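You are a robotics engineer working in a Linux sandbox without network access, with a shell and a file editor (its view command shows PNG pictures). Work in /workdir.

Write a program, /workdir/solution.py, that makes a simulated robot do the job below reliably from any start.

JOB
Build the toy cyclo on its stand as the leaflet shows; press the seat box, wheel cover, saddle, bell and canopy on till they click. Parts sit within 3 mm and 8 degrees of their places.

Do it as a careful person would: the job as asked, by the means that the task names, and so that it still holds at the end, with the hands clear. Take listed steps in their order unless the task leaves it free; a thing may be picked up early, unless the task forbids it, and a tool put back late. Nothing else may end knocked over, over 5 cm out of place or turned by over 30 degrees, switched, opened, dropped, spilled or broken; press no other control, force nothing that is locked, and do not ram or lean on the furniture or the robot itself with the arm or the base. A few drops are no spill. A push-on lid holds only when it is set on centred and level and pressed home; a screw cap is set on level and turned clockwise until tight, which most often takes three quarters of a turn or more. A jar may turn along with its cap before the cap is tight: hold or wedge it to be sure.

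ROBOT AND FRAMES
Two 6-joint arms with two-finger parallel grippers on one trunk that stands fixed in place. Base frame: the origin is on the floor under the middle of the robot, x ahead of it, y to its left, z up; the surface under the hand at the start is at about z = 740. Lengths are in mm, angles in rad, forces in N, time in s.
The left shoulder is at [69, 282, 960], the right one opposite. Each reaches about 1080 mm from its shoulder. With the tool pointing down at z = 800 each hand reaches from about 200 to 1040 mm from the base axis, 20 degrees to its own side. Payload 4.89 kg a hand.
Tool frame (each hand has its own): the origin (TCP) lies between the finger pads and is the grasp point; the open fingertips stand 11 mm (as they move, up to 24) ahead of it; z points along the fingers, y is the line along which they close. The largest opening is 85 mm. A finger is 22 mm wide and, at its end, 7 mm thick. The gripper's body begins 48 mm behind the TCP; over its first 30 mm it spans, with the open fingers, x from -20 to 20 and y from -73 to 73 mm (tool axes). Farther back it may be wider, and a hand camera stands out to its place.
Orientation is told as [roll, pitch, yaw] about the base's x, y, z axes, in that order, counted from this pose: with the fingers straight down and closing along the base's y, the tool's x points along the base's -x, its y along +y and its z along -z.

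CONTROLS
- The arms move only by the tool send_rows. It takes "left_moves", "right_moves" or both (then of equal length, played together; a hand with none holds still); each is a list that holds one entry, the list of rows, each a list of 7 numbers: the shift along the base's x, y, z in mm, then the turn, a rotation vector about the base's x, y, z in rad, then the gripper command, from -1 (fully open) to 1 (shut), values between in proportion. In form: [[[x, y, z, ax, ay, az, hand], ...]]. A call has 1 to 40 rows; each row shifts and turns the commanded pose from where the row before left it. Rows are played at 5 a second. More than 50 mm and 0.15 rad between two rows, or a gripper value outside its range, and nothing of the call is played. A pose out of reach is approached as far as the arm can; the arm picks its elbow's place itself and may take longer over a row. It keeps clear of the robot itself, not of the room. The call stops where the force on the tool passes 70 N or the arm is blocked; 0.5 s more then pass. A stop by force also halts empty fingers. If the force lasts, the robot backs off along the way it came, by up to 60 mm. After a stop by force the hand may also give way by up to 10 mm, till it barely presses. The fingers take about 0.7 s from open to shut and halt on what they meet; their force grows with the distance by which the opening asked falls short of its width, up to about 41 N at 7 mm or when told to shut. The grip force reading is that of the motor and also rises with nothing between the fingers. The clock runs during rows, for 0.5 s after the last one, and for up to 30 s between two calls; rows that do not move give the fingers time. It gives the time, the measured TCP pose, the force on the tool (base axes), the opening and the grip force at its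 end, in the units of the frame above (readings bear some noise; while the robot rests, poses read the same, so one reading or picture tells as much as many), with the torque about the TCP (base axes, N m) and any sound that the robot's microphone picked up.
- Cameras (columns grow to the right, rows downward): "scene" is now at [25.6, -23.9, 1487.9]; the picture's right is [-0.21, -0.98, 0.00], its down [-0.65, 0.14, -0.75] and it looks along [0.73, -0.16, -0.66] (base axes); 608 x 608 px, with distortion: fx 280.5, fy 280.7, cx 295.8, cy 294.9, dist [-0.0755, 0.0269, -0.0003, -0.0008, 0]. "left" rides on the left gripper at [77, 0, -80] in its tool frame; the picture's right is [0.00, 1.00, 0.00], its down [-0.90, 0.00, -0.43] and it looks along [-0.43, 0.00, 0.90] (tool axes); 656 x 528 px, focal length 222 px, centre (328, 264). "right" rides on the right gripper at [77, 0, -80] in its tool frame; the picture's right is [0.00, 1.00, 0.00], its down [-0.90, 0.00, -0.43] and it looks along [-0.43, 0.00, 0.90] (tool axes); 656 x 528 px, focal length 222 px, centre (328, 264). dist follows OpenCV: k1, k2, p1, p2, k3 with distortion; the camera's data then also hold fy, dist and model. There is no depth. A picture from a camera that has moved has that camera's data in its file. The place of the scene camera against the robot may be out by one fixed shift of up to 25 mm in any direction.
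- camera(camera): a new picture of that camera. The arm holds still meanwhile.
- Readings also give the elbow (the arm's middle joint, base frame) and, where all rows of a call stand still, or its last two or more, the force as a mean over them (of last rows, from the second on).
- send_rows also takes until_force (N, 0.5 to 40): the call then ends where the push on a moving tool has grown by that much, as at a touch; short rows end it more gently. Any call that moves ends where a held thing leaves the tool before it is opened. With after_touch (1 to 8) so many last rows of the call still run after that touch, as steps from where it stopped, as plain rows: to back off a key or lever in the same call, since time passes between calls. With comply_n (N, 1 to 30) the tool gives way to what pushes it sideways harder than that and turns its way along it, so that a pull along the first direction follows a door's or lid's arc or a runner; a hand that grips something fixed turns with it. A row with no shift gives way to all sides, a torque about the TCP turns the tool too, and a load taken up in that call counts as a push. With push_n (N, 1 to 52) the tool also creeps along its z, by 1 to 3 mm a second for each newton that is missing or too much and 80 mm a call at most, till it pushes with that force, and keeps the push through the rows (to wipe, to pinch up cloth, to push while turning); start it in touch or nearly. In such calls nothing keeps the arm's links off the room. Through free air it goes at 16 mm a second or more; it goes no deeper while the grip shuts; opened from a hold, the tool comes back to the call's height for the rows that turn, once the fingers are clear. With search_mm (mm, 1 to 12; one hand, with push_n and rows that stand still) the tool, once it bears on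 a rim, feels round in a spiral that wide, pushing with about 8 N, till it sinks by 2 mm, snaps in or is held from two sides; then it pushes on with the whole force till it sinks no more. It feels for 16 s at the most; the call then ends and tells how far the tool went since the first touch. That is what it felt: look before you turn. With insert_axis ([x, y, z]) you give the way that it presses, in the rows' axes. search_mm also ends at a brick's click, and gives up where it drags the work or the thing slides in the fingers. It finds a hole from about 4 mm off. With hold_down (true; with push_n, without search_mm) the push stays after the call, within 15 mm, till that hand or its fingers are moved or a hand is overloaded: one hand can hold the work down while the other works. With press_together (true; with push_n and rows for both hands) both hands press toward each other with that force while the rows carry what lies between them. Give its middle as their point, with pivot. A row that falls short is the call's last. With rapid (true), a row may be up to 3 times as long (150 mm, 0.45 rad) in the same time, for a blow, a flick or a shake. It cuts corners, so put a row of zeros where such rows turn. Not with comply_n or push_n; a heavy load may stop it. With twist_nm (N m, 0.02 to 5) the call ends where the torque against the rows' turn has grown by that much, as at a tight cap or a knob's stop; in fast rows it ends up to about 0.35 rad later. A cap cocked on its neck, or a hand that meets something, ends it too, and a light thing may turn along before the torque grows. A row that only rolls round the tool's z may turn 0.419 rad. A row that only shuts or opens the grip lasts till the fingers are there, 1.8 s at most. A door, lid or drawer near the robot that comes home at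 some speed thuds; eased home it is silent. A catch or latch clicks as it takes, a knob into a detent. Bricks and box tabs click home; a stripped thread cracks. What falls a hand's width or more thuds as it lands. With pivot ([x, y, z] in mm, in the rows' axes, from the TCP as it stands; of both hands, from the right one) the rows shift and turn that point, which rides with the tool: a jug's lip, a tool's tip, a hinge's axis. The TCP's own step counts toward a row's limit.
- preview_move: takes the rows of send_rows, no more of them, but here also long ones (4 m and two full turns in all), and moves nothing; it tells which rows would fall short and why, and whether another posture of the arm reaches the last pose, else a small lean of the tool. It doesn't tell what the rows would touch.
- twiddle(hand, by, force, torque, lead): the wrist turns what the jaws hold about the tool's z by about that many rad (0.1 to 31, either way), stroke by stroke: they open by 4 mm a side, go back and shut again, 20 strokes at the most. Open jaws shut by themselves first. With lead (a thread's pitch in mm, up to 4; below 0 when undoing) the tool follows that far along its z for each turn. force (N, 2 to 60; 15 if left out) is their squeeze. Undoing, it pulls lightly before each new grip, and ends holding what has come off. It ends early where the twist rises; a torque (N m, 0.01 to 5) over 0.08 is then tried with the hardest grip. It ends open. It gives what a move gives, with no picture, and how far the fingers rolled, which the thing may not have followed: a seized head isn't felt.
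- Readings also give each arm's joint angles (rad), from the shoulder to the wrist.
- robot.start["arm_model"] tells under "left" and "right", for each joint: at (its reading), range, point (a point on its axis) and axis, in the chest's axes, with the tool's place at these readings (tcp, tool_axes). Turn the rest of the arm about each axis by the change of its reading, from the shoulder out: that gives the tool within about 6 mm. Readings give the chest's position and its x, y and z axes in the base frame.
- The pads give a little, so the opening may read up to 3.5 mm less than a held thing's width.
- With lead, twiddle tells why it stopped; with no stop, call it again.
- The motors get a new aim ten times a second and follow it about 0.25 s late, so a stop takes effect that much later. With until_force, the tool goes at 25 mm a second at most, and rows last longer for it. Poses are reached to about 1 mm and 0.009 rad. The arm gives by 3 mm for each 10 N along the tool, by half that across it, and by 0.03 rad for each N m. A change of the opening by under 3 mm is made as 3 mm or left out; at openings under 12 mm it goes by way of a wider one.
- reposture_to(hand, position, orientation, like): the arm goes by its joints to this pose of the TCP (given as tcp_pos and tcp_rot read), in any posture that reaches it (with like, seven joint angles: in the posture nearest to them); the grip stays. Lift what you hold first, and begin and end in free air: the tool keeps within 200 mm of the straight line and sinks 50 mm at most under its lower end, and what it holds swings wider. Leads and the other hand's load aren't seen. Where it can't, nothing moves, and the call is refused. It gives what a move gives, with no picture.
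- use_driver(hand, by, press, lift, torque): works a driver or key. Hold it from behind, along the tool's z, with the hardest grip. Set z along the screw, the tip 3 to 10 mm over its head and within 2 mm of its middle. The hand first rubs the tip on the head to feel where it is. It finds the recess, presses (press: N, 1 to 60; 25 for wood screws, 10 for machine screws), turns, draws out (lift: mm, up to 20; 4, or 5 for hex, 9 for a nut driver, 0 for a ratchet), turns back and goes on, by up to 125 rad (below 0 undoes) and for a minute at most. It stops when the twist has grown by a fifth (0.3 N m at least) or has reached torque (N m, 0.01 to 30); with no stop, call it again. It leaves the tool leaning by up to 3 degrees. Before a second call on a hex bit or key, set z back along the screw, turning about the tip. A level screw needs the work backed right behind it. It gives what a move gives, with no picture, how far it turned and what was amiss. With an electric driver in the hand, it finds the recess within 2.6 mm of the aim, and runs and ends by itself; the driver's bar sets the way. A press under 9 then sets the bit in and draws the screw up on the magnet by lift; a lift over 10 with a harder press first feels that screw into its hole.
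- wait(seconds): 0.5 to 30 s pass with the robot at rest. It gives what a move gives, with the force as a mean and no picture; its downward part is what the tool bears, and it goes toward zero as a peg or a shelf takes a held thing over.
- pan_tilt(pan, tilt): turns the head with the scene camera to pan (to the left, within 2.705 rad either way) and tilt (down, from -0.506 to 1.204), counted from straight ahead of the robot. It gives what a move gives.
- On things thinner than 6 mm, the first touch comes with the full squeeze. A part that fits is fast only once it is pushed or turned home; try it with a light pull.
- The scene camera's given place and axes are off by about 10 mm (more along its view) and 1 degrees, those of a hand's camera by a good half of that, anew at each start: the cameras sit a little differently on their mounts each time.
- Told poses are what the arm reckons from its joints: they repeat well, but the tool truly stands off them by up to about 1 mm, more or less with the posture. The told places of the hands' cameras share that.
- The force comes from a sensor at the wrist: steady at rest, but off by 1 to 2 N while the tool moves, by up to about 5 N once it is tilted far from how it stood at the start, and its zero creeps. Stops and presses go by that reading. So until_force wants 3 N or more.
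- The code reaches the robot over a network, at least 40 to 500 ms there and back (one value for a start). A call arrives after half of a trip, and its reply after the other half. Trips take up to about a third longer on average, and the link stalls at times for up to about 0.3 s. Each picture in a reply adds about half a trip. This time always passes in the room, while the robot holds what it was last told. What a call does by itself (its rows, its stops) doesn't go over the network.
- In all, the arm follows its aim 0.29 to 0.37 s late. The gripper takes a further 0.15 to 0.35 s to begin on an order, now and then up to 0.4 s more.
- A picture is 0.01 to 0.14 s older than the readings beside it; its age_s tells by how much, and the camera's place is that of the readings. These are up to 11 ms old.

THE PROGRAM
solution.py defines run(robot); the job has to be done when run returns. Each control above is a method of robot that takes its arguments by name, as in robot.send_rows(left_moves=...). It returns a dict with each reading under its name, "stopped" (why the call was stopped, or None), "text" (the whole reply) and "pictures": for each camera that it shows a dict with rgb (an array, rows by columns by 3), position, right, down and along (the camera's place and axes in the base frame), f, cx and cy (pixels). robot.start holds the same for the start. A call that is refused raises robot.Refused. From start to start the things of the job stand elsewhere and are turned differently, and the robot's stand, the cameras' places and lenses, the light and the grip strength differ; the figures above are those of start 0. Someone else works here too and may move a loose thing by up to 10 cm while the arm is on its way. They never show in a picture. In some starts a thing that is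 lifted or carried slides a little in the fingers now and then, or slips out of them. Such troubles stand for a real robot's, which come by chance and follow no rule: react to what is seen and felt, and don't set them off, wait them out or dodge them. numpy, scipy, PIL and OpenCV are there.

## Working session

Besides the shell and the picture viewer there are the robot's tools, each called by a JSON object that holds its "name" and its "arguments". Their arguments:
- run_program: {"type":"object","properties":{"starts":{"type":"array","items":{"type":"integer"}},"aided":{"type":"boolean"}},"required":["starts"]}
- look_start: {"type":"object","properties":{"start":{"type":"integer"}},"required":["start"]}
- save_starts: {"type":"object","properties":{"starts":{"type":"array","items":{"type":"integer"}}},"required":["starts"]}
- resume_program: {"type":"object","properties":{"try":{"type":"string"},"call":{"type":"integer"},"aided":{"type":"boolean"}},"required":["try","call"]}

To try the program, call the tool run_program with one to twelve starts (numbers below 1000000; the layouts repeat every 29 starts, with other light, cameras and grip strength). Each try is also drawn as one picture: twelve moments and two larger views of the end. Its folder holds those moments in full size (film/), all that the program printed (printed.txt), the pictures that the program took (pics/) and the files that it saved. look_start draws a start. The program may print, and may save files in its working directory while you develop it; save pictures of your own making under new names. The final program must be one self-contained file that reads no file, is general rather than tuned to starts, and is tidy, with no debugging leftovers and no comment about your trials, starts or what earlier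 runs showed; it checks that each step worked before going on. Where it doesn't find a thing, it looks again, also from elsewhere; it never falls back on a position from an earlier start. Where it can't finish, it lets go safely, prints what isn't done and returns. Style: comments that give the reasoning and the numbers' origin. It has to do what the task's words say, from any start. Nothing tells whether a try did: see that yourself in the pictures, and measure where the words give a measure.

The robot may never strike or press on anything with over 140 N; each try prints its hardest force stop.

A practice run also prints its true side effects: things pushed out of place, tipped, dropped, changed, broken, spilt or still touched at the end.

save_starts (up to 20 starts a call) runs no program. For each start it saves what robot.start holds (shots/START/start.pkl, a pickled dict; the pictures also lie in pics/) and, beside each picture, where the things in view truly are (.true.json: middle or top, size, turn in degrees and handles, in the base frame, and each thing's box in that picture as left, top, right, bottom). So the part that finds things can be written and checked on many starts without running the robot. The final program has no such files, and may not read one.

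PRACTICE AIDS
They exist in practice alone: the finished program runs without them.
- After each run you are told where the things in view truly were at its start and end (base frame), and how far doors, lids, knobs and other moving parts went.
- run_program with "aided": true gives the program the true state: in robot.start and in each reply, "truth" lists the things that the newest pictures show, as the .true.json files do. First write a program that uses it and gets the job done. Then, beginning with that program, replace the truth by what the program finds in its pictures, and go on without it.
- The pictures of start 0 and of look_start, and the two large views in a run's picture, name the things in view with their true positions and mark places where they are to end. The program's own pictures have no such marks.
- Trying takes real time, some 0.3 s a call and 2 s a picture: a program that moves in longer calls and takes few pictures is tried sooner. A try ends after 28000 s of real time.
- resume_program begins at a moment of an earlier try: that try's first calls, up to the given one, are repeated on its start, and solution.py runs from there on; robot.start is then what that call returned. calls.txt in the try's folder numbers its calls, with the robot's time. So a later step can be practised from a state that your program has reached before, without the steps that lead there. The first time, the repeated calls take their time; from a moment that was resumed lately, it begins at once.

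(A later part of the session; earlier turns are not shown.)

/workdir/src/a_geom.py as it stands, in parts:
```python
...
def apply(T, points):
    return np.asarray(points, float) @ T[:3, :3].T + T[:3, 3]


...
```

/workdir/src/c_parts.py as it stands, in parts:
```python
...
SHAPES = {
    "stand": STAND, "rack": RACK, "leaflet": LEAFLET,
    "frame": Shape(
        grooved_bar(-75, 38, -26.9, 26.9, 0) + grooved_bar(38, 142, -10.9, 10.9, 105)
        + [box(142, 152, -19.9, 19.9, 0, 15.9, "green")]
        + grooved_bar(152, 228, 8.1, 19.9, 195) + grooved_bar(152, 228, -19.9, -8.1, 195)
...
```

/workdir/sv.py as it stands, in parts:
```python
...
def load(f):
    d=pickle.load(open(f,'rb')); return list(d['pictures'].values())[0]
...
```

```bash
cd /workdir && cut -c1-230 runs/031_start93/printed.txt | head -120; ls runs/031_start93 | grep -v -E "look|state"; ls shots/3 runs/008_start29
```

```text
   mounts ['[2.7 5.  2.2] [-0.2 -0.7 -0.4]', '[-3.  -0.5  3.6] [ 0.3  0.3 -0.4]'] stand [620.1 121.8 740. ] [  0.  -0. -90.]
[28] frame: left FINAL w=21.8 open 42/42 tilt 0/0 cost 1.4 at [555. 254.] (1.5s)
[47] front wheel pair: left FINAL w=9.3 open 29/29 tilt 0/0 cost 0.9 at [765. 374.] (0.6s)
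[67] pedal crank: left FINAL w=36 open 56/56 tilt 0/0 cost 2.8 at [575. 375.] (4.3s)
[85] single wheel: left FINAL w=9.3 open 29/29 tilt 0/0 cost 1.6 at [660. 375.] (0.5s)
   [96] SLID [ 0.2  -0.47  3.91] [ 0.09  0.07 -0.08] shift [-0.41  0.31  0.56] sup 0.57/13 0.71/24 0.70/23 0.64/20 0.62/18 0.33/-4 of 74
[110] seat box: right FINAL w=67.6 open 82/82 tilt 0/0 cost 1.7 at [ 666. -459.] (1.0s)
   HEARD 137 snap 12
[138] wheel cover: right FINAL w=46.8 open 67/67 tilt 0/0 cost 1.0 at [ 455. -377.] (0.2s)
   HEARD 171 snap 22
[173] footrest: right FINAL w=53.6 open 74/74 tilt 0/0 cost 1.6 at [ 652. -280.] (1.1s)
   HEARD 183 thud 
   STOP 183 stopped in row 15 (right hand): the held thing left the tool; the commanded pose is now the measured [ 652.6 -280.1  769.6] [  -0.1   -0.  -133.2]
footrest: stopped in row 15 (right hand): the held thing left the tool; the commanded pose is now the measured one
   [192] find footrest (3 views, 6t, 6s) area 0.76 edges 0.80/216 [ 680.2 -169.5  767.9] [ -2.  -77.8 -33.4] mid [ 664. -158.  768.] {'centre': [664.0, -158.0, 768.0], 'yaw': -35.0, 'tilt': 78}
[192] footrest: right via [ 480.  -308.8  750.6] [  0. -42.  90.] w=53.6 open 74/74 tilt 3/33 cost 2.5 at [ 680. -170.] (2.0s)
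   [216] find footrest (3 views, 6t, 6s) area 0.72 edges 0.73/181 [ 480.1 -298.4  740.1] [-0.  -0.  90.1] mid [ 480. -302.  760.] {'centre': [480.0, -302.0, 760.0], 'yaw': 90.0, 'tilt': 0}
[216] footrest: right FINAL w=53.6 open 74/74 tilt 0/0 cost 1.6 at [ 480. -298.] (0.3s)
   [232] grip [-0.07 -0.05 -0.08] [-0.   -0.08 -0.02] shift [-0.15  0.77  0.18] sup 0.38/52 0.37/37 0.04/-51 0.07/-46 0.08/-66 0.28/-24 of 57
[237] saddle: right via [ 782.2 -225.   740. ] [0. 0. 0.] w=43.2 open 63/63 tilt 31/60 cost 7.8 at [ 812. -118.] (0.5s)
   [241] find saddle (1 views, 6t, 3s) area 0.93 edges 0.61/151 [ 812.7 -117.1  751.4] [ 86.3 -11.6  57.3] mid [ 840. -138.  753.] {'centre': [840.0, -137.0, 753.0], 'yaw': 58.0, 'tilt': 90}
[254] saddle: right FINAL w=43.2 open 63/63 tilt 0/0 cost 0.9 at [ 782. -225.] (0.1s)
   [269] touch 5 N at [-0.78 -0.12  3.45]
   [276] touch 4 N at [ 1.89  0.43 14.39]
   [277] touch 6 N at [ 0.94 -0.02 14.5 ]
   [279] grip [-1.44  0.74 -0.25] [-0.55 -0.97  0.15] shift [-1.57 -0.55  0.54] sup 0.65/23 0.73/28 0.72/28 0.70/27 0.28/-35 0.37/-15 of 115
   [281] touch 5 N at [ 0.51 -0.33  2.29]
   [282] SLID [ 0.27  0.01 -0.86] [-0.08 -1.18 -0.  ] shift [-3.01 -0.16  0.43] sup 0.50/-2 0.70/31 0.69/29 0.10/-22 0.31/-33 0.19/-48 of 111
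   [287] touch 4 N at [-1.96  1.3  15.06]
   [288] touch 6 N at [-1.62  1.4   7.87]
   [295] touch 4 N at [-0.9   0.57 15.49]
   [296] touch 6 N at [-0.74  0.66 15.29]
   [298] SLID [ 3.86  0.04 -5.81] [-0.09  0.51 -0.07] shift [-2.73 -0.61  0.91] sup 0.34/-23 0.78/30 0.76/28 0.20/-35 0.22/-44 0.20/-46 of 107
   [303] touch 4 N at [ 0.67 -0.5  15.48]
   [304] touch 6 N at [ 0.67 -0.4  15.48]
   [306] SLID [ 4.47 -0.02 -6.67] [-0.11  0.09 -0.03] shift [-2.71 -0.37  2.14] sup 0.33/-20 0.77/34 0.75/31 0.72/27 0.15/-49 0.21/-36 of 107
   [313] touch 4 N at [-0.01  0.18  8.05]
   [314] touch 6 N at [0.12 0.07 7.86]
   [321] touch 4 N at [ 0.38 -0.52 15.93]
   [322] touch 6 N at [ 0.38  0.27 15.72]
saddle: the saddle doesn't go onto its pegs
   [329] SLID [ 4.15 -0.41 -6.83] [0.11 0.04 0.02] shift [-0.6  -0.13  0.38] sup 0.45/19 0.86/53 0.86/53 0.84/50 0.30/-5 0.27/-29 of 117
[333] saddle: right FINAL w=43.2 open 63/63 tilt 0/0 cost 0.9 at [ 782. -225.] (0.1s)
   [345] touch 5 N at [ 0.25 -0.67  3.63]
   [355] seat saddle [-0.95 -0.06  4.9 ] [-0.83 -2.31 -1.43] sup 0.71/79
saddle: the saddle doesn't sit in its place
   [362] find saddle (3 views, 6t, 6s) area 0.74 edges 0.65/231 [618.1 -21.9 809.2] [  0.1  -2.9 -91.6] mid [618. -18. 843.] {'centre': [618.0, -18.0, 843.0], 'yaw': -91.0, 'tilt': 3}
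[362] saddle: right FINAL w=43.2 open 63/63 tilt 3/0 cost 1.7 at [618. -22.] (0.1s)
   [379] touch 4 N at [0.27 0.41 8.85]
   [380] touch 6 N at [0.27 0.51 8.75]
   [384] touch 5 N at [0.33 0.95 3.07]
   [389] touch 4 N at [-0.11  0.9  10.5 ]
   [390] touch 6 N at [-0.21  0.98  9.41]
   [394] touch 5 N at [0.76 0.15 4.41]
   [401] touch 4 N at [ 0.84  0.16 13.23]
   [402] touch 6 N at [-0.21 -0.24 13.23]
   [404] SLID [-0.76  0.72 -1.71] [-0.64 -1.77  0.1 ] shift [-3.24  0.21  0.55] sup 0.68/27 0.81/41 0.80/41 0.24/-39 0.20/-41 0.44/-2 of 120
   [413] touch 4 N at [ 1.51  0.1  15.29]
   [414] touch 6 N at [ 1.33  0.23 14.9 ]
   [416] SLID [ 3.65 -0.06 -5.68] [-0.07 -0.05 -0.11] shift [-2.72  0.21  0.5 ] sup 0.35/-15 0.79/33 0.78/31 0.75/28 0.13/-53 0.15/-51 of 112
   [421] touch 4 N at [ 0.84  0.43 14.74]
   [422] touch 6 N at [-0.3  -0.27  7.68]
   [429] touch 4 N at [ 0.34 -0.29 15.85]
   [430] touch 6 N at [-0.06  0.21 15.85]
saddle: the saddle doesn't go onto its pegs
   [435] SLID [ 4.47  0.15 -6.58] [-0.15 -0.01 -0.02] shift [-2.86  0.41  1.57] sup 0.36/-16 0.81/36 0.79/35 0.77/33 0.30/-25 0.17/-36 of 112
   [446] find saddle (3 views, 6t, 8s) area 0.74 edges 0.68/237 [617.7 -22.3 809.4] [  0.2  -2.8 -91.4] mid [618. -18. 843.] {'centre': [618.0, -18.0, 843.0], 'yaw': -91.0, 'tilt': 3}
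[446] saddle: right FINAL w=43.2 open 63/63 tilt 3/0 cost 1.7 at [618. -22.] (0.1s)
   [460] touch 5 N at [0.39 0.4  4.14]
   [467] touch 4 N at [-0.53 -0.91  7.65]
   [468] touch 6 N at [-0.71 -1.06  7.65]
   [475] touch 4 N at [0.12 0.96 7.95]
   HEARD 486 snap 16
[487] seat pad: left FINAL w=49.6 open 70/64 tilt 0/0 cost 1.4 at [831. -43.] (0.8s)
[507] handlebar: right FINAL w=19.8 open 40/40 tilt 0/0 cost 2.1 at [ 625. -365.] (0.8s)
[527] bell: right FINAL w=17.9 open 38/38 tilt 0/0 cost 1.6 at [ 796. -385.] (1.7s)
   HEARD 551 snap 8
[552] backrest: left FINAL w=53.8 open 74/74 tilt 0/0 cost 1.4 at [726.  40.] (0.3s)
   STOP 563 stopped in row 5 (left hand): the held thing left the tool; the commanded pose is now the measured o [726.7  39.6 768.3] [-0.  -0.  39.1]
backrest: stopped in row 5 (left hand): the held thing left the tool; the commanded pose is now the measured one
   [572] find backrest (3 views, 6t, 6s) area 0.84 edges 0.63/283 [744.3  19.9 767.1] [90.   0.3 41.6] mid [772. -15. 767.] {'centre': [772.0, -15.0, 767.0], 'yaw': 42.0, 'tilt': 90}
[572] backrest: right via [ 777.6 -250.   740. ] [  0.   0. 180.] w=13.8 open 34/34 tilt 45/45 cost 7.5 at [744.  20.] (3.1s)
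   [584] grip [ 0.37 -0.12  0.18] [ 0.05  0.08 -0.1 ] shift [-0.52  0.1  -0.4 ] sup 0.20/-7 0.23/-4 0.13/-8 0.16/-6 0.52/4 0.34/-9 of 35
[588] backrest: right FINAL w=53.8 open 74/74 tilt 0/0 cost 1.0 at [ 778. -250.] (0.1s)
   [591] find backrest (1 views, 1, 0s) area 0.97 edges 0.82/110 [ 776.6 -226.7  740. ] [   0.    -0.  -179.9] mid [ 779. -227.  785.] {'centre': [779.0, -226.0, 784.0], 'yaw': -180.0, 'tilt': 0}
backrest: the backrest isn't where it was
   [598] find backrest (3 views, 1, 1s) area 0.83 edges 0.63/258 [ 777.  -226.8  740.1] [   0.     0.  -179.7] mid [ 779. -227.  785.] {'centre': [779.0, -226.0, 784.0], 'yaw': -180.0, 'tilt': 0}
[598] backrest: right FINAL w=53.8 open 74/74 tilt 0/0 cost 1.0 at [ 777. -227.] (0.1s)
   [615] touch 4 N at [0.21 0.06 8.8 ]
[619] canopy: left FINAL w=53.8 open 74/74 tilt 0/0 cost 1.3 at [416.   3.] (0.1s)
   HEARD 631 thud 
   STOP 631 stopped in row 33 (left hand): the held thing left the tool; the commanded pose is now the measured  [416.6   2.9 769.6] [ 0.   0.  68.7]
canopy: stopped in row 33 (left hand): the held thing left the tool; the commanded pose is now the measured one
   [640] find canopy (3 views, 6t, 3s) area 0.84 edges 0.88/811 [502.8  37.4 740. ] [ 0.   0.  23.5] mid [503.  37. 750.] {'centre': [502.0, 37.0, 749.0], 'yaw': 24.0, 'tilt': 0}
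[640] canopy: left FINAL w=53.8 open 74/74 tilt 7/8 cost 3.6 at [503.  37.] (0.7s)
   HEARD 660 snap 12
   [665] seat canopy [-0.25  0.72 -0.66] [ 0.28 -0.39 -1.23] sup 0.92/469
   [668] seat canopy [-0.44  0.53 -0.77] [-0.39  0.23 -0.18] sup 0.96/318
The cyclo is built.
calls 671 sim 1567s real 1827s off: []
calls.txt
film.png
printed.txt
solution.py
track.txt
runs/008_start29:
calls.txt
film.png
printed.txt
solution.py
survey.pkl

shots/3:
pics
start.pkl
```

View /workdir/runs/031_start93/film.png

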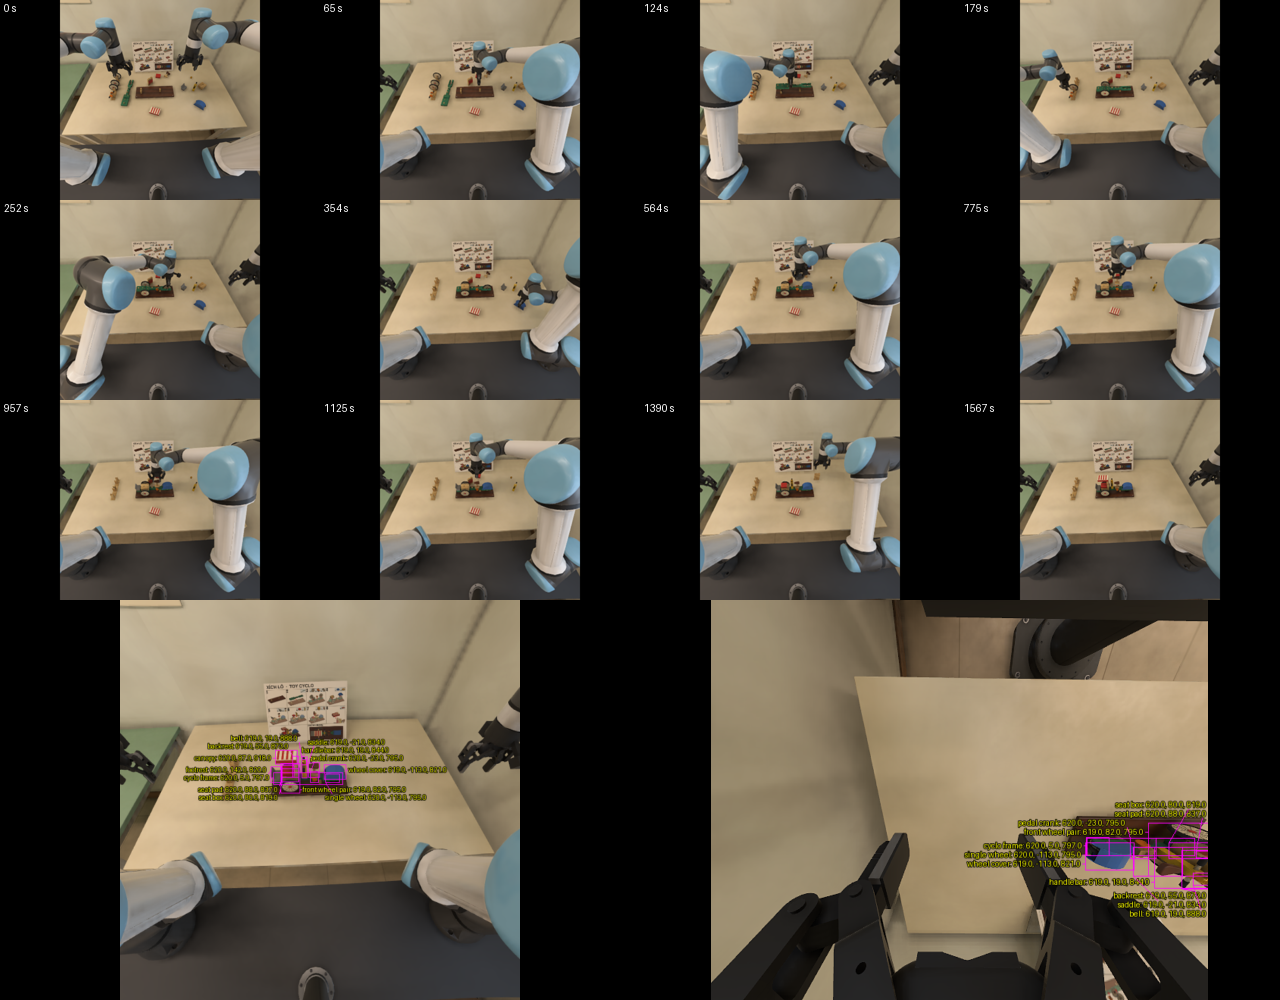

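```bash
cd /workdir && cat > t30.py <<'E'
# truth vs belief along the looks of a run: t30.py run from to part [others]
from dev import *
D=glob.glob(f'runs/{sys.argv[1]}*')[0]; a,b=int(sys.argv[2]),int(sys.argv[3]); name=sys.argv[4]
for f in sorted(glob.glob(D+'/look*.pkl'),key=lambda f:int(f.split('look')[-1][:-4])):
    n=int(f.split('look')[-1][:-4])
    if not a<=n<=b: continue
    d=pickle.load(open(f,'rb')); T=d['tool']@d['held'][1] if d['held'] and d['held'][0]==name else d['poses'].get(name)
    tr=lambda k:(lambda t:f"{t['centre']} y{t['yaw']:.0f} t{t['tilt']}")(d['truth'][{'frame':'cyclo frame'}.get(k,k)])
    print(n,'H' if d['held'] else ' ',f"tool {d['tool'][:3,3].round(1)} op {d['opening']:.1f} bel",None if T is None else apply(T,SHAPES[name].middle).round(1),'true',tr(name),'|',' | '.join(tr(k) for k in sys.argv[5:]))
E
python3 t30.py 031_start93 254 490 saddle frame "pedal crank"; awk '$1>=262 && $1<=300' runs/031_start93/track.txt
```

```text
257   tool [ 780.1 -224.8  884.9] op 64.0 bel [ 780.  -225.   773.8] true [781.0, -225.0, 774.0] y0 t0 | [618.0, 6.0, 803.0] y-91 t3 | [617.0, -23.0, 803.0] y-91 t12
260   tool [ 780.4 -225.   814.3] op 64.0 bel [ 780.2 -225.4  773.8] true [781.0, -225.0, 774.0] y0 t0 | [618.0, 6.0, 803.0] y-91 t3 | [617.0, -23.0, 803.0] y-91 t12
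267 H tool [619.6 -21.1 910.2] op 44.0 bel [619.9 -20.9 868.6] true [620.0, -21.0, 868.0] y-90 t1 | [618.0, 6.0, 803.0] y-91 t3 | [617.0, -23.0, 803.0] y-91 t12
270 H tool [617.2 -22.  892.7] op 44.0 bel [617.6 -22.  851. ] true [618.0, -22.0, 851.0] y-90 t0 | [618.0, 6.0, 803.0] y-91 t3 | [617.0, -23.0, 803.0] y-91 t12
272 H tool [617.7 -21.8 892.6] op 44.0 bel [617.9 -21.9 851.1] true [618.0, -22.0, 851.0] y-90 t0 | [618.0, 6.0, 803.0] y-91 t3 | [617.0, -23.0, 803.0] y-91 t12
274 H tool [618.1 -21.7 892.2] op 44.0 bel [619.  -21.8 850.5] true [619.0, -22.0, 851.0] y-90 t1 | [619.0, 6.0, 803.0] y-91 t3 | [618.0, -23.0, 803.0] y-91 t12
279 H tool [617.9 -22.1 893.9] op 44.0 bel [617.8 -22.3 852.5] true [617.0, -23.0, 854.0] y-90 t3 | [619.0, 6.0, 803.0] y-91 t3 | [618.0, -23.0, 803.0] y-91 t12
282 H tool [619.3 -21.1 890.8] op 44.0 bel [618.8 -21.7 849.6] true [620.0, -21.0, 851.0] y-90 t2 | [619.0, 6.0, 803.0] y-91 t3 | [618.0, -23.0, 803.0] y-91 t12
285 H tool [617.1 -21.1 890.8] op 44.0 bel [617.9 -21.6 850.5] true [618.0, -21.0, 851.0] y-91 t1 | [619.0, 6.0, 803.0] y-91 t3 | [618.0, -23.0, 803.0] y-91 t12
290 H tool [617.2 -22.1 892.7] op 44.0 bel [618.4 -22.4 852.9] true [619.0, -22.0, 853.0] y-91 t0 | [619.0, 6.0, 803.0] y-91 t3 | [618.0, -23.0, 803.0] y-91 t12
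293 H tool [618.6 -21.3 891. ] op 44.0 bel [619.8 -21.5 850.9] true [620.0, -21.0, 851.0] y-91 t0 | [619.0, 6.0, 803.0] y-91 t3 | [618.0, -23.0, 803.0] y-91 t12
298 H tool [622.4 -22.2 899.9] op 44.0 bel [619.6 -22.  853. ] true [624.0, -22.0, 860.0] y-91 t0 | [619.0, 6.0, 803.0] y-91 t3 | [618.0, -23.0, 803.0] y-91 t12
301 H tool [615.6 -21.7 891.4] op 44.0 bel [616.  -22.  850.5] true [617.0, -22.0, 851.0] y-91 t1 | [619.0, 6.0, 803.0] y-91 t3 | [618.0, -23.0, 803.0] y-91 t12
306 H tool [619.5 -21.8 900.1] op 44.0 bel [615.6 -21.  852.3] true [621.0, -21.0, 860.0] y-91 t1 | [619.0, 6.0, 803.0] y-91 t3 | [618.0, -23.0, 803.0] y-91 t12
309 H tool [617.3 -20.1 893. ] op 44.0 bel [617.9 -19.9 852.1] true [619.0, -20.0, 853.0] y-91 t0 | [619.0, 6.0, 803.0] y-91 t3 | [618.0, -23.0, 803.0] y-91 t12
311 H tool [617.5 -21.3 890.8] op 44.0 bel [617.8 -21.3 850.1] true [618.0, -21.0, 851.0] y-91 t1 | [619.0, 6.0, 803.0] y-91 t3 | [618.0, -23.0, 803.0] y-91 t12
316 H tool [616.9 -20.6 892.4] op 44.0 bel [617.5 -20.3 852.4] true [618.0, -20.0, 853.0] y-91 t0 | [618.0, 6.0, 803.0] y-91 t3 | [618.0, -23.0, 803.0] y-91 t12
319 H tool [617.6 -23.5 891.2] op 44.0 bel [618.3 -23.5 851.1] true [619.0, -23.0, 851.0] y-91 t0 | [618.0, 6.0, 803.0] y-91 t3 | [618.0, -23.0, 803.0] y-91 t12
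329 H tool [ 780.2 -221.8  850.8] op 44.0 bel [ 779.9 -225.1  803.3] true [780.0, -220.0, 811.0] y0 t0 | [618.0, 6.0, 803.0] y-91 t3 | [618.0, -23.0, 803.0] y-91 t12
336   tool [ 781.1 -225.   885.6] op 63.6 bel [ 780.  -225.   773.8] true [780.0, -224.0, 774.0] y-1 t0 | [618.0, 6.0, 803.0] y-91 t3 | [618.0, -23.0, 803.0] y-91 t12
339   tool [ 779.7 -223.9  814.4] op 63.6 bel [ 780.  -224.   773.8] true [780.0, -224.0, 774.0] y-1 t0 | [618.0, 6.0, 803.0] y-91 t3 | [618.0, -23.0, 803.0] y-91 t12
343 H tool [620.1 -21.3 910.1] op 44.0 bel [620.3 -21.4 869.1] true [620.0, -22.0, 869.0] y-90 t1 | [618.0, 6.0, 803.0] y-91 t3 | [618.0, -23.0, 803.0] y-91 t12
346 H tool [619.9 -19.7 891.9] op 44.0 bel [620.  -19.9 850.9] true [620.0, -20.0, 851.0] y-90 t1 | [618.0, 6.0, 803.0] y-91 t3 | [618.0, -23.0, 803.0] y-91 t12
348 H tool [620.6 -19.5 891.8] op 44.0 bel [620.6 -19.7 851. ] true [621.0, -20.0, 851.0] y-90 t1 | [618.0, 6.0, 803.0] y-91 t3 | [618.0, -23.0, 803.0] y-91 t12
350 H tool [621.  -18.5 891.7] op 44.0 bel [621.1 -18.8 850.9] true [621.0, -19.0, 851.0] y-90 t1 | [619.0, 6.0, 803.0] y-91 t3 | [618.0, -23.0, 802.0] y-91 t12
355   tool [619.5 -20.1 936.2] op 63.6 bel [620.  -21.  833.8] true [618.0, -18.0, 843.0] y-91 t3 | [618.0, 6.0, 803.0] y-91 t3 | [617.0, -22.0, 803.0] y-91 t12
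358   tool [613.1 -60.8 949.9] op 85.2 bel None true [618.0, -18.0, 843.0] y-91 t3 | [618.0, 6.0, 803.0] y-91 t3 | [617.0, -22.0, 803.0] y-91 t12
360   tool [579.6 -20.9 949.5] op 85.2 bel None true [618.0, -18.0, 843.0] y-91 t3 | [618.0, 6.0, 803.0] y-91 t3 | [617.0, -22.0, 803.0] y-91 t12
362   tool [614.1  19.3 950.5] op 85.2 bel None true [618.0, -18.0, 843.0] y-91 t3 | [618.0, 6.0, 803.0] y-91 t3 | [617.0, -22.0, 803.0] y-91 t12
366   tool [617.1 -13.3 953.2] op 63.2 bel [618.2 -18.  842.8] true [618.0, -18.0, 843.0] y-91 t3 | [618.0, 6.0, 803.0] y-91 t3 | [617.0, -22.0, 803.0] y-91 t12
369   tool [618.  -15.2 883.3] op 63.2 bel [618.1 -17.9 842.7] true [618.0, -18.0, 843.0] y-91 t3 | [618.0, 6.0, 803.0] y-91 t3 | [617.0, -22.0, 803.0] y-91 t12
374 H tool [620.4 -21.  910.1] op 44.0 bel [619.9 -20.9 869.3] true [620.0, -21.0, 869.0] y-90 t1 | [618.0, 6.0, 803.0] y-91 t3 | [617.0, -22.0, 803.0] y-91 t12
377 H tool [617.7 -19.9 888.1] op 44.0 bel [616.9 -20.1 847.4] true [618.0, -20.0, 847.0] y-91 t0 | [618.0, 6.0, 803.0] y-91 t3 | [617.0, -22.0, 803.0] y-91 t12
382 H tool [619.  -22.1 892.8] op 44.0 bel [618.6 -22.2 851.9] true [618.0, -22.0, 852.0] y-91 t0 | [619.0, 6.0, 803.0] y-91 t3 | [618.0, -23.0, 803.0] y-91 t12
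385 H tool [618.7 -20.8 891. ] op 44.0 bel [618.1 -20.8 850.2] true [618.0, -21.0, 850.0] y-91 t0 | [619.0, 6.0, 803.0] y-91 t3 | [618.0, -23.0, 803.0] y-91 t12
387 H tool [617.8 -21.2 888.5] op 44.0 bel [617.1 -21.1 847.7] true [617.0, -21.0, 847.0] y-91 t1 | [618.0, 6.0, 803.0] y-91 t3 | [617.0, -23.0, 803.0] y-91 t12
392 H tool [618.6 -23.2 894.9] op 44.0 bel [618.1 -23.6 854. ] true [618.0, -23.0, 854.0] y-91 t0 | [618.0, 6.0, 803.0] y-91 t3 | [617.0, -23.0, 803.0] y-91 t12
395 H tool [621.1 -21.7 892.4] op 44.0 bel [620.4 -21.4 851.6] true [620.0, -22.0, 851.0] y-90 t0 | [618.0, 6.0, 803.0] y-91 t3 | [617.0, -23.0, 803.0] y-91 t12
397 H tool [620.6 -21.  892.2] op 44.0 bel [620.1 -21.2 851.4] true [620.0, -21.0, 851.0] y-91 t1 | [618.0, 6.0, 803.0] y-91 t3 | [617.0, -23.0, 803.0] y-91 t12
399 H tool [620.  -21.1 891.4] op 44.0 bel [619.5 -21.2 850.6] true [619.0, -21.0, 851.0] y-90 t1 | [617.0, 6.0, 803.0] y-91 t4 | [616.0, -23.0, 802.0] y-90 t13
404 H tool [620.  -21.2 894.9] op 44.0 bel [619.2 -21.2 854.2] true [619.0, -22.0, 856.0] y-90 t2 | [618.0, 6.0, 803.0] y-91 t3 | [617.0, -22.0, 803.0] y-91 t12
407 H tool [616.  -19.7 889.8] op 44.0 bel [615.8 -20.2 850.8] true [616.0, -20.0, 851.0] y-91 t1 | [618.0, 6.0, 803.0] y-91 t3 | [617.0, -22.0, 803.0] y-91 t12
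409 H tool [617.9 -20.3 890. ] op 44.0 bel [617.3 -20.2 851. ] true [617.0, -20.0, 851.0] y-90 t1 | [619.0, 6.0, 804.0] y-91 t3 | [617.0, -22.0, 803.0] y-91 t12
411 H tool [618.5 -21.1 888.6] op 44.0 bel [618.1 -21.1 850. ] true [618.0, -21.0, 850.0] y-90 t0 | [618.0, 6.0, 803.0] y-91 t3 | [617.0, -22.0, 803.0] y-91 t12
416 H tool [621.1 -21.6 898.4] op 44.0 bel [616.6 -22.  853.1] true [621.0, -22.0, 860.0] y-91 t1 | [619.0, 6.0, 803.0] y-91 t3 | [617.0, -22.0, 803.0] y-91 t12
419 H tool [618.  -19.5 889. ] op 44.0 bel [617.2 -19.6 849.5] true [618.0, -19.0, 850.0] y-91 t0 | [619.0, 6.0, 803.0] y-91 t3 | [617.0, -22.0, 803.0] y-91 t12
424 H tool [618.2 -20.  891.3] op 44.0 bel [618.  -19.9 852.7] true [618.0, -20.0, 853.0] y-91 t0 | [618.0, 6.0, 803.0] y-91 t3 | [617.0, -22.0, 803.0] y-91 t12
427 H tool [617.6 -23.1 889.9] op 44.0 bel [617.3 -23.  851.1] true [618.0, -23.0, 851.0] y-90 t0 | [618.0, 6.0, 803.0] y-91 t3 | [617.0, -22.0, 803.0] y-91 t12
435 H tool [623.2 -15.5 918. ] op 44.0 bel [618.6 -17.3 871.8] true [623.0, -17.0, 879.0] y-92 t3 | [619.0, 6.0, 803.0] y-91 t3 | [617.0, -22.0, 803.0] y-91 t12
442   tool [612.1 -57.2 950.7] op 85.2 bel None true [618.0, -18.0, 843.0] y-91 t3 | [619.0, 6.0, 803.0] y-91 t3 | [617.0, -22.0, 803.0] y-91 t12
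444   tool [578.1 -18.4 949.2] op 85.2 bel None true [618.0, -18.0, 843.0] y-91 t3 | [619.0, 6.0, 803.0] y-91 t3 | [617.0, -22.0, 803.0] y-91 t12
446   tool [611.1  20.9 950.9] op 85.2 bel None true [618.0, -18.0, 843.0] y-91 t3 | [619.0, 6.0, 803.0] y-91 t3 | [617.0, -22.0, 803.0] y-91 t12
450   tool [617.4 -12.4 953.5] op 63.2 bel [617.6 -18.5 843. ] true [618.0, -18.0, 843.0] y-91 t3 | [619.0, 6.0, 803.0] y-91 t3 | [617.0, -22.0, 803.0] y-91 t12
453   tool [617.8 -16.2 883.6] op 63.2 bel [617.2 -18.4 843.1] true [618.0, -18.0, 843.0] y-91 t3 | [619.0, 6.0, 803.0] y-91 t3 | [617.0, -22.0, 803.0] y-91 t12
458 H tool [620.3 -21.2 909.3] op 44.0 bel [620.3 -21.1 868.8] true [621.0, -21.0, 868.0] y-90 t0 | [619.0, 6.0, 803.0] y-91 t3 | [617.0, -22.0, 803.0] y-91 t12
461 H tool [620.7 -18.9 892.4] op 44.0 bel [620.4 -19.1 851.6] true [621.0, -19.0, 851.0] y-90 t0 | [619.0, 6.0, 803.0] y-91 t3 | [617.0, -22.0, 803.0] y-91 t12
463 H tool [620.3 -19.  892.4] op 44.0 bel [620.1 -19.2 851.7] true [621.0, -19.0, 851.0] y-90 t0 | [619.0, 6.0, 803.0] y-91 t3 | [617.0, -22.0, 802.0] y-91 t12
465 H tool [620.8 -18.8 891.9] op 44.0 bel [620.6 -18.9 851.1] true [621.0, -19.0, 851.0] y-90 t1 | [618.0, 6.0, 803.0] y-91 t4 | [617.0, -22.0, 802.0] y-90 t13
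470 H tool [620.  -19.9 893.9] op 44.0 bel [619.3 -19.9 853.3] true [620.0, -20.0, 853.0] y-89 t1 | [620.0, 5.0, 797.0] y-90 t0 | [620.0, -23.0, 795.0] y-90 t15
473 H tool [620.3 -21.1 887.6] op 44.0 bel [620.  -21.5 847.3] true [619.0, -21.0, 847.0] y-90 t2 | [620.0, 5.0, 797.0] y-90 t0 | [620.0, -23.0, 795.0] y-90 t15
479   tool [619.5 -21.2 944.8] op 63.6 bel [620.  -21.  833.8] true [620.0, -21.0, 835.0] y-90 t0 | [620.0, 5.0, 797.0] y-90 t0 | [620.0, -23.0, 795.0] y-90 t15
262 right 0 0 0.0 0.0 0.0 780.0 -226.0 815.4 0.1 0.4 -0.7 44.0
263 right 0 0 0.0 0.0 29.0 779.9 -226.1 844.4 -0.2 0.1 -0.7 44.0
264 right 0 0 -60.397 97.991 106.677 719.2 -127.3 949.5 -0.1 0.0 -0.1 44.0
265 right 0 0 -94.616 102.681 -0.616 624.9 -25.1 949.6 0.1 0.3 -0.4 44.0
266 right 0 0 -5.197 4.492 -40.075 619.6 -21.1 910.2 -0.1 0.4 -0.1 44.0
268 right 0 0 -1.82 -0.868 1.053 618.1 -21.1 910.9 -0.1 0.2 0.2 44.0
269 right 1 0 -0.32 -0.868 -21.647 617.2 -22.0 892.7 -0.1 0.1 0.4 44.0
271 right 0 0 0.399 0.279 -3.805 617.7 -21.8 892.6 -2.8 -0.1 8.4 44.0
273 right 0 0 0.274 -0.3 -3.696 618.1 -21.7 892.2 -2.0 -0.2 13.7 44.0
275 right 0 0 0.148 -0.189 -3.504 619.4 -21.6 891.7 -0.8 0.7 18.8 44.0
276 right 1 0 -1.152 -0.289 -15.204 620.0 -22.0 890.9 0.8 0.6 0.7 44.0
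277 right 1 0 -1.752 0.111 -14.404 618.9 -22.3 891.0 -0.2 0.3 0.5 44.0
278 right 0 0 -0.652 0.411 3.696 617.9 -22.1 893.9 -0.6 0.1 -0.1 44.0
280 right 0 0 1.092 0.957 0.618 619.1 -21.2 895.1 -0.4 0.0 -0.5 44.0
281 right 1 0 -0.108 0.057 -6.582 619.3 -21.1 890.8 -0.2 0.5 0.4 44.0
283 right 0 0 -2.84 0.44 -3.259 617.5 -21.1 890.9 0.9 -2.2 5.3 44.0
284 right 0 0 -1.04 0.44 -0.359 617.1 -21.1 890.8 1.5 -2.7 7.7 44.0
286 right 0 0 0.475 -0.289 -0.283 617.3 -21.3 890.8 1.0 -1.4 7.3 44.0
287 right 1 0 0.275 -0.089 -15.483 616.1 -20.7 890.4 -0.5 0.3 -0.7 44.0
288 right 1 0 1.475 -0.689 -15.083 616.3 -20.3 883.2 -0.2 1.8 2.7 44.0
289 right 0 0 0.967 -1.083 9.787 617.2 -22.1 892.7 -0.1 0.5 -0.6 44.0
291 right 0 0 0.848 0.909 0.376 618.3 -21.4 892.8 -0.3 0.4 -0.6 44.0
292 right 0 0 -0.252 0.209 -2.724 618.6 -21.3 891.0 -0.5 0.2 0.3 44.0
294 right 0 0 -0.505 -0.173 -0.992 617.3 -21.1 890.4 -0.5 0.2 2.2 44.0
295 right 1 0 0.795 -0.373 -15.592 617.1 -21.0 890.3 -0.4 0.3 0.0 44.0
296 right 1 0 0.995 -0.473 -15.492 617.2 -20.9 890.1 -0.2 0.5 0.0 44.0
297 right 0 0 4.884 -0.656 9.792 622.4 -22.2 899.9 0.0 0.4 -0.9 44.0
299 right 0 0 -6.656 0.646 -5.306 615.5 -20.7 894.5 -0.6 0.2 -0.4 44.0
300 right 0 0 0.244 -0.854 -2.906 615.6 -21.7 891.4 -0.1 0.5 -0.2 44.0
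```

```bash
cd /workdir && python3 t30.py 031_start93 100 256 frame "wheel cover" "seat box" footrest "single wheel" | cut -c1-230; awk '$1>=155 && $1<=174' runs/031_start93/track.txt; sed -n 155,175p runs/031_start93/calls.txt | cut -c1-200
```

```text
104   tool [ 619.4 -113.3  908.6] op 30.0 bel [620.    5.3 797. ] true [620.0, 6.0, 797.0] y-90 t0 | [455.0, -377.0, 761.0] y-133 t0 | [666.0, -459.0, 759.0] y127 t0 | [655.0, -277.0, 760.0] y-133 t0 | [620.0, -112.0, 795.0] y-90 
115   tool [ 665.4 -459.3  837. ] op 82.4 bel [620.    5.3 797. ] true [620.0, 6.0, 797.0] y-90 t0 | [455.0, -377.0, 761.0] y-133 t0 | [666.0, -459.0, 759.0] y127 t0 | [655.0, -277.0, 760.0] y-133 t0 | [620.0, -112.0, 795.0] y-90 
118   tool [ 665.5 -459.1  767.2] op 82.4 bel [620.    5.3 797. ] true [620.0, 6.0, 797.0] y-90 t0 | [455.0, -377.0, 761.0] y-133 t0 | [666.0, -459.0, 759.0] y127 t0 | [655.0, -277.0, 760.0] y-133 t0 | [620.0, -112.0, 795.0] y-90 
123 H tool [620.5  79.3 860.9] op 68.0 bel [620.    5.3 797. ] true [620.0, 6.0, 797.0] y-90 t0 | [455.0, -377.0, 761.0] y-133 t0 | [620.0, 79.0, 853.0] y-90 t0 | [655.0, -277.0, 760.0] y-133 t0 | [620.0, -112.0, 795.0] y-90 t15
126 H tool [619.5  79.6 840.2] op 68.0 bel [620.    5.3 797. ] true [620.0, 6.0, 797.0] y-90 t0 | [455.0, -377.0, 761.0] y-133 t0 | [619.0, 80.0, 832.0] y-90 t1 | [655.0, -277.0, 760.0] y-133 t0 | [620.0, -112.0, 795.0] y-90 t15
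131   tool [620.7  80.5 898.2] op 82.0 bel [620.    5.3 797. ] true [620.0, 6.0, 797.0] y-90 t0 | [455.0, -377.0, 761.0] y-133 t0 | [620.0, 81.0, 820.0] y-90 t0 | [655.0, -277.0, 760.0] y-133 t0 | [620.0, -112.0, 795.0] y-90 t15
141   tool [ 455.  -377.4  845.6] op 66.4 bel [620.    5.3 797. ] true [620.0, 6.0, 797.0] y-90 t0 | [455.0, -377.0, 761.0] y-133 t0 | [620.0, 81.0, 819.0] y-90 t0 | [655.0, -277.0, 760.0] y-133 t0 | [620.0, -112.0, 795.0] y-90 t1
144   tool [ 455.3 -377.6  775.1] op 66.4 bel [620.    5.3 797. ] true [620.0, 6.0, 797.0] y-90 t0 | [455.0, -377.0, 761.0] y-133 t0 | [620.0, 81.0, 819.0] y-90 t0 | [655.0, -277.0, 760.0] y-133 t0 | [620.0, -112.0, 795.0] y-90 t1
150 H tool [ 620.  -113.4  895.3] op 46.8 bel [620.    5.3 797. ] true [620.0, 6.0, 797.0] y-90 t0 | [620.0, -113.0, 881.0] y90 t0 | [620.0, 81.0, 819.0] y-90 t0 | [655.0, -277.0, 760.0] y-133 t0 | [620.0, -112.0, 795.0] y-90 t15
153 H tool [ 619.3 -112.4  850.7] op 46.8 bel [620.    5.3 797. ] true [620.0, 6.0, 797.0] y-90 t0 | [619.0, -112.0, 836.0] y90 t0 | [620.0, 81.0, 819.0] y-90 t0 | [655.0, -277.0, 760.0] y-133 t0 | [620.0, -112.0, 795.0] y-90 t15
158   tool [ 619.1 -112.6  906.5] op 66.8 bel [620.    5.3 797. ] true [620.0, 6.0, 797.0] y-90 t0 | [619.0, -112.0, 823.0] y90 t0 | [620.0, 81.0, 819.0] y-90 t0 | [655.0, -277.0, 760.0] y-133 t0 | [620.0, -112.0, 795.0] y-90 t15
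177   tool [ 652.3 -280.4  833.9] op 74.0 bel [620.    5.3 797. ] true [620.0, 6.0, 797.0] y-90 t0 | [620.0, -113.0, 821.0] y90 t0 | [620.0, 80.0, 819.0] y-90 t0 | [655.0, -277.0, 760.0] y-133 t0 | [620.0, -112.0, 795.0] y-90 t15
180   tool [ 652.5 -280.   763.8] op 74.0 bel [620.    5.3 797. ] true [620.0, 6.0, 797.0] y-90 t0 | [620.0, -113.0, 821.0] y90 t0 | [620.0, 80.0, 819.0] y-90 t0 | [655.0, -277.0, 760.0] y-133 t0 | [620.0, -112.0, 795.0] y-90 t15
188   tool [ 671.6 -219.   950.3] op 85.2 bel [620.    5.3 797. ] true [620.0, 6.0, 797.0] y-90 t0 | [620.0, -113.0, 821.0] y90 t0 | [620.0, 80.0, 819.0] y-90 t0 | [664.0, -158.0, 768.0] y-35 t78 | [620.0, -112.0, 795.0] y-90 t15
190   tool [ 638.8 -179.8  949.9] op 85.2 bel [620.    5.3 797. ] true [620.0, 6.0, 797.0] y-90 t0 | [620.0, -113.0, 821.0] y90 t0 | [620.0, 80.0, 819.0] y-90 t0 | [664.0, -158.0, 768.0] y-35 t78 | [620.0, -112.0, 795.0] y-90 t15
192   tool [ 671.7 -140.3  949.7] op 85.2 bel [620.    5.3 797. ] true [620.0, 6.0, 797.0] y-90 t0 | [620.0, -113.0, 821.0] y90 t0 | [620.0, 80.0, 819.0] y-90 t0 | [664.0, -158.0, 768.0] y-35 t78 | [620.0, -112.0, 795.0] y-90 t15
196   tool [ 673.8 -165.7  856.2] op 74.4 bel [620.    5.3 797. ] true [620.0, 6.0, 797.0] y-90 t0 | [620.0, -113.0, 821.0] y90 t0 | [620.0, 80.0, 819.0] y-90 t0 | [664.0, -158.0, 768.0] y-35 t78 | [620.0, -112.0, 795.0] y-90 t15
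199   tool [ 672.5 -165.5  786.9] op 74.4 bel [620.    5.3 797. ] true [620.0, 6.0, 797.0] y-90 t0 | [620.0, -113.0, 821.0] y90 t0 | [620.0, 80.0, 819.0] y-90 t0 | [664.0, -158.0, 768.0] y-35 t78 | [620.0, -112.0, 795.0] y-90 t15
205 H tool [ 479.9 -305.2  799.3] op 54.0 bel [620.    5.3 797. ] true [618.0, 6.0, 803.0] y-91 t3 | [616.0, -111.0, 834.0] y89 t3 | [620.0, 81.0, 822.0] y-91 t3 | [480.0, -326.0, 791.0] y90 t42 | [616.0, -113.0, 807.0] y-91 t18
212   tool [ 473.3 -364.   949.6] op 85.2 bel [620.    5.3 797. ] true [618.0, 6.0, 803.0] y-91 t3 | [616.0, -111.0, 834.0] y89 t3 | [620.0, 81.0, 822.0] y-91 t3 | [480.0, -302.0, 760.0] y90 t0 | [616.0, -113.0, 807.0] y-91 t18
214   tool [ 439.6 -325.5  950.5] op 85.2 bel [620.    5.3 797. ] true [618.0, 6.0, 803.0] y-91 t3 | [616.0, -111.0, 834.0] y89 t3 | [620.0, 81.0, 822.0] y-91 t3 | [480.0, -302.0, 760.0] y90 t0 | [616.0, -113.0, 807.0] y-91 t18
216   tool [ 473.2 -284.8  950. ] op 85.2 bel [620.    5.3 797. ] true [618.0, 6.0, 803.0] y-91 t3 | [616.0, -111.0, 834.0] y89 t3 | [620.0, 81.0, 822.0] y-91 t3 | [480.0, -302.0, 760.0] y90 t0 | [616.0, -113.0, 807.0] y-91 t18
220   tool [ 479.8 -298.9  833.8] op 74.4 bel [620.    5.3 797. ] true [618.0, 6.0, 803.0] y-91 t3 | [616.0, -111.0, 834.0] y89 t3 | [620.0, 81.0, 822.0] y-91 t3 | [480.0, -302.0, 760.0] y90 t0 | [616.0, -113.0, 807.0] y-91 t18
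223   tool [ 480.2 -298.7  763.4] op 74.4 bel [620.    5.3 797. ] true [618.0, 6.0, 803.0] y-91 t3 | [616.0, -111.0, 834.0] y89 t3 | [620.0, 81.0, 822.0] y-91 t3 | [480.0, -302.0, 760.0] y90 t0 | [616.0, -113.0, 807.0] y-91 t18
229 H tool [619.5 138.  877. ] op 54.0 bel [620.    5.3 797. ] true [618.0, 6.0, 803.0] y-91 t3 | [616.0, -111.0, 834.0] y89 t3 | [620.0, 81.0, 822.0] y-91 t3 | [619.0, 143.0, 872.0] y-90 t0 | [616.0, -113.0, 807.0] y-91 t18
232 H tool [619.7 139.5 838.1] op 54.0 bel [620.    5.3 797. ] true [618.0, 6.0, 803.0] y-91 t3 | [616.0, -111.0, 834.0] y89 t3 | [620.0, 81.0, 822.0] y-91 t3 | [620.0, 144.0, 834.0] y-91 t0 | [616.0, -113.0, 807.0] y-91 t18
237   tool [620.2 139.4 895.1] op 73.6 bel [620.    5.3 797. ] true [618.0, 6.0, 803.0] y-91 t3 | [616.0, -111.0, 834.0] y89 t3 | [619.0, 81.0, 822.0] y-91 t3 | [620.0, 144.0, 819.0] y-90 t3 | [616.0, -113.0, 807.0] y-91 t18
241   tool [ 857.9 -167.4  840. ] op 63.6 bel [620.    5.3 797. ] true [618.0, 6.0, 803.0] y-91 t3 | [616.0, -111.0, 834.0] y89 t3 | [619.0, 81.0, 822.0] y-91 t3 | [620.0, 144.0, 819.0] y-90 t3 | [616.0, -113.0, 807.0] y-91 t18
244   tool [ 863.3 -158.1  772.8] op 63.6 bel [620.    5.3 797. ] true [618.0, 6.0, 803.0] y-91 t3 | [616.0, -111.0, 834.0] y89 t3 | [619.0, 81.0, 822.0] y-91 t3 | [620.0, 144.0, 819.0] y-90 t3 | [616.0, -113.0, 807.0] y-91 t18
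250 H tool [ 779.7 -206.9  835. ] op 44.0 bel [620.    5.3 797. ] true [618.0, 6.0, 803.0] y-91 t3 | [616.0, -111.0, 834.0] y89 t3 | [619.0, 81.0, 822.0] y-91 t3 | [620.0, 144.0, 819.0] y-90 t3 | [616.0, -113.0, 807.0] y-91 t18
155 right 0 0 -0.126 0.041 -12.186 619.5 -112.3 837.2 -0.3 0.0 2.0 46.8
156 right 0 0 0.0 0.0 0.0 619.1 -112.6 836.4 0.4 0.2 -0.4 66.8
157 right 0 0 -0.049 0.0 70.0 619.1 -112.6 906.5 -0.4 -0.1 -1.2 66.8
159 left 0 0 0.0 0.0 0.0 400.2 490.3 1059.6 -0.2 0.4 0.5 0.0
160 left 0 0 219.8 -388.46 -182.824 619.9 101.8 876.2 0.1 0.6 1.0 0.0
161 left 0 0 0.1 0.04 -12.424 619.9 101.8 864.9 0.1 0.6 1.1 0.0
162 left 1 0 0.1 0.04 -17.124 620.0 101.8 854.8 0.0 0.6 1.4 0.0
163 left 0 1 0.0 0.0 0.0 620.1 102.0 854.6 -6.1 3.9 25.3 0.0
164 right 0 0 0.0 0.0 0.0 619.2 -112.5 906.0 -0.1 0.2 -1.1 0.0
165 right 0 0 0.788 -0.653 -14.418 620.3 -113.9 891.6 -0.2 -0.1 0.0 0.0
166 right 0 0 -0.312 0.747 -13.018 619.6 -112.9 878.6 -0.2 -0.3 0.1 0.0
167 right 1 0 0.388 -0.253 -16.018 619.2 -113.0 867.3 0.4 -0.6 -0.2 0.0
168 right 0 1 0.0 0.0 0.0 620.1 -112.8 867.2 -0.2 -0.9 7.6 0.0
169 right 0 1 0.0 0.0 0.0 620.2 -113.1 867.1 -1.1 0.2 11.9 0.0
170 right 0 1 0.0 0.0 0.0 620.3 -112.9 867.0 -2.6 -1.9 16.5 0.0
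171 right 0 1 0.0 0.0 0.0 619.9 -113.1 865.7 -4.1 -3.0 21.4 0.0
172 right 0 0 0.0 0.0 60.0 620.1 -113.1 915.9 -0.4 0.3 -1.0 0.0
173 left 0 0 0.0 0.0 60.0 619.7 101.9 904.0 0.2 0.4 0.1 0.0
174 left 0 0 -219.7 388.1 156.0 400.4 489.2 1059.5 0.3 0.3 0.8 0.0
155 375.1 s send_rows
156 376.7 s send_rows
157 378.5 s send_rows
158 378.7 s camera
159 381.3 s send_rows
160 386.7 s send_rows
161 387.7 s send_rows
162 390.4 s send_rows
163 392.2 s send_rows
164 395.0 s send_rows
165 398.9 s send_rows
166 399.9 s send_rows
167 402.7 s send_rows
168 404.3 s send_rows
169 405.9 s send_rows
170 407.4 s send_rows
171 409.0 s send_rows
172 411.1 s send_rows
173 413.1 s send_rows
174 418.7 s send_rows
175 423.9 s send_rows
```

```bash
cd /workdir && cat t20.py; (timeout 560 python3 cov.py drop 0,110 > cov_d0.txt 2>&1 &) ; timeout 560 python3 cov.py drop 110,220 > cov_d1.txt 2>&1; sleep 5; cat cov_d0.txt cov_d1.txt | wc -l; grep -h BAD cov_d0.txt cov_d1.txt | cut -c1-160
```

```text
from cov import *
ims=[]
for s in eval(sys.argv[1]):
    j,part=dropped(s,len(sys.argv)>2); ims.append(top(j.poses,apply(j.poses[part],SHAPES[part].middle),size=420))
cv2.imwrite('v/a.png',tile(ims,3))
192
10 BAD bell [-0.9 -0.5 -0. ] z12  bell
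40 BAD saddle [1.  0.  0.1] z12 addle
57 BAD frame [-0. -1. -0.] z0 frame
69 BAD frame [1. 0. 0.] z0 frame
70 BAD seat pad [-0.  0. -1.] z12 t pad
142 BAD frame [-0.  0. -1.] z12 frame
147 BAD frame [-0.  1. -0.] z0 frame
160 BAD frame [-0.  1. -0.] z0 frame
186 BAD frame [-0.  1. -0.] z0 frame
200 BAD frame [-0. -1. -0.] z0 frame
212 BAD frame [-0.  1. -0.] z0 frame
214 BAD frame [1. 0. 0.] z12 frame
```

```bash
cd /workdir && rm -f v/a.png; python3 t20.py "[10,40,70]"; grep -h " z12 " cov_d0.txt cov_d1.txt | cut -c1-170
```

```text
1 ok  footrest [-0.6  0.  -0.8] z12  r VIA-LEAN w54 t56/36 a135 c11.7 0s |  l w54 t0/0 a261 c1.3 0s
2 ok  bell [0. 0. 1.] z12  l w18 t15/15 a60 c4.6 3s
3 ok  bell [0. 0. 1.] z12  r w18 t0/0 a72 c1.9 1s
4 ok  handlebar [ 0.   0.3 -1. ] z12  r VIA-LEAN w20 t19/15 a378 c5.4 15s |  r VIA w20 t54/38 a261 c7.8 8s |  r VIA w20 t45/45 a261 c7.8 3s |  r w20 t0/0 a198 c2.0 0s
10 BAD bell [-0.9 -0.5 -0. ] z12  bell
40 BAD saddle [1.  0.  0.1] z12 addle
48 ok  front wheel pair [ 0. -1.  0.] z12  l VIA w80 t52/40 a135 c9.8 13s |  l w9 t0/0 a522 c0.9 0s
70 BAD seat pad [-0.  0. -1.] z12 t pad
76 ok  saddle [1.  0.  0.1] z12  r VIA-LEAN w20 t10/46 a306 c4.3 2s |  r w43 t0/0 a117 c0.9 0s
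78 ok  handlebar [ 0.   0.3 -1. ] z12  r VIA-LEAN w20 t2/17 a450 c3.9 33s |  r VIA w20 t47/45 a306 c7.7 6s |  r VIA w20 t45/45 a261 c7.8 2s |  r w20 t0/0 a198 c2.0 0s
88 BAD footrest [-0.6  0.  -0.8] z12 trest
119 ok  wheel cover [0. 0. 1.] z12  r w47 t23/22 a405 c8.0 1s
142 BAD frame [-0.  0. -1.] z12 frame
157 ok  frame [0. 0. 1.] z12  l w54 t0/0 a261 c2.3 0s
162 ok  footrest [-0.6  0.  -0.8] z12  r VIA w54 t19/19 a225 c3.1 3s |  r VIA-LEAN w54 t41/51 a279 c6.9 0s |  r w54 t0/0 a261 c1.3 0s
165 ok  saddle [ 0.  -1.   0.1] z12  r VIA w38 t57/57 a135 c10.5 3s |  r VIA w43 t40/45 a99 c5.7 0s |  r w43 t0/0 a117 c0.9 0s
176 ok  pedal crank [-0.6  0.8  0. ] z12  l VIA w28 t24/33 a45 c6.3 2s |  l w36 t60/30 a63 c14.0 6s
180 ok  single wheel [-0.3  0.9 -0.3] z12  r w80 t53/27 a72 c12.3 2s
190 ok  single wheel [-0.3  0.9 -0.3] z12  r w80 t53/21 a72 c10.7 9s
214 BAD frame [1. 0. 0.] z12 frame
```

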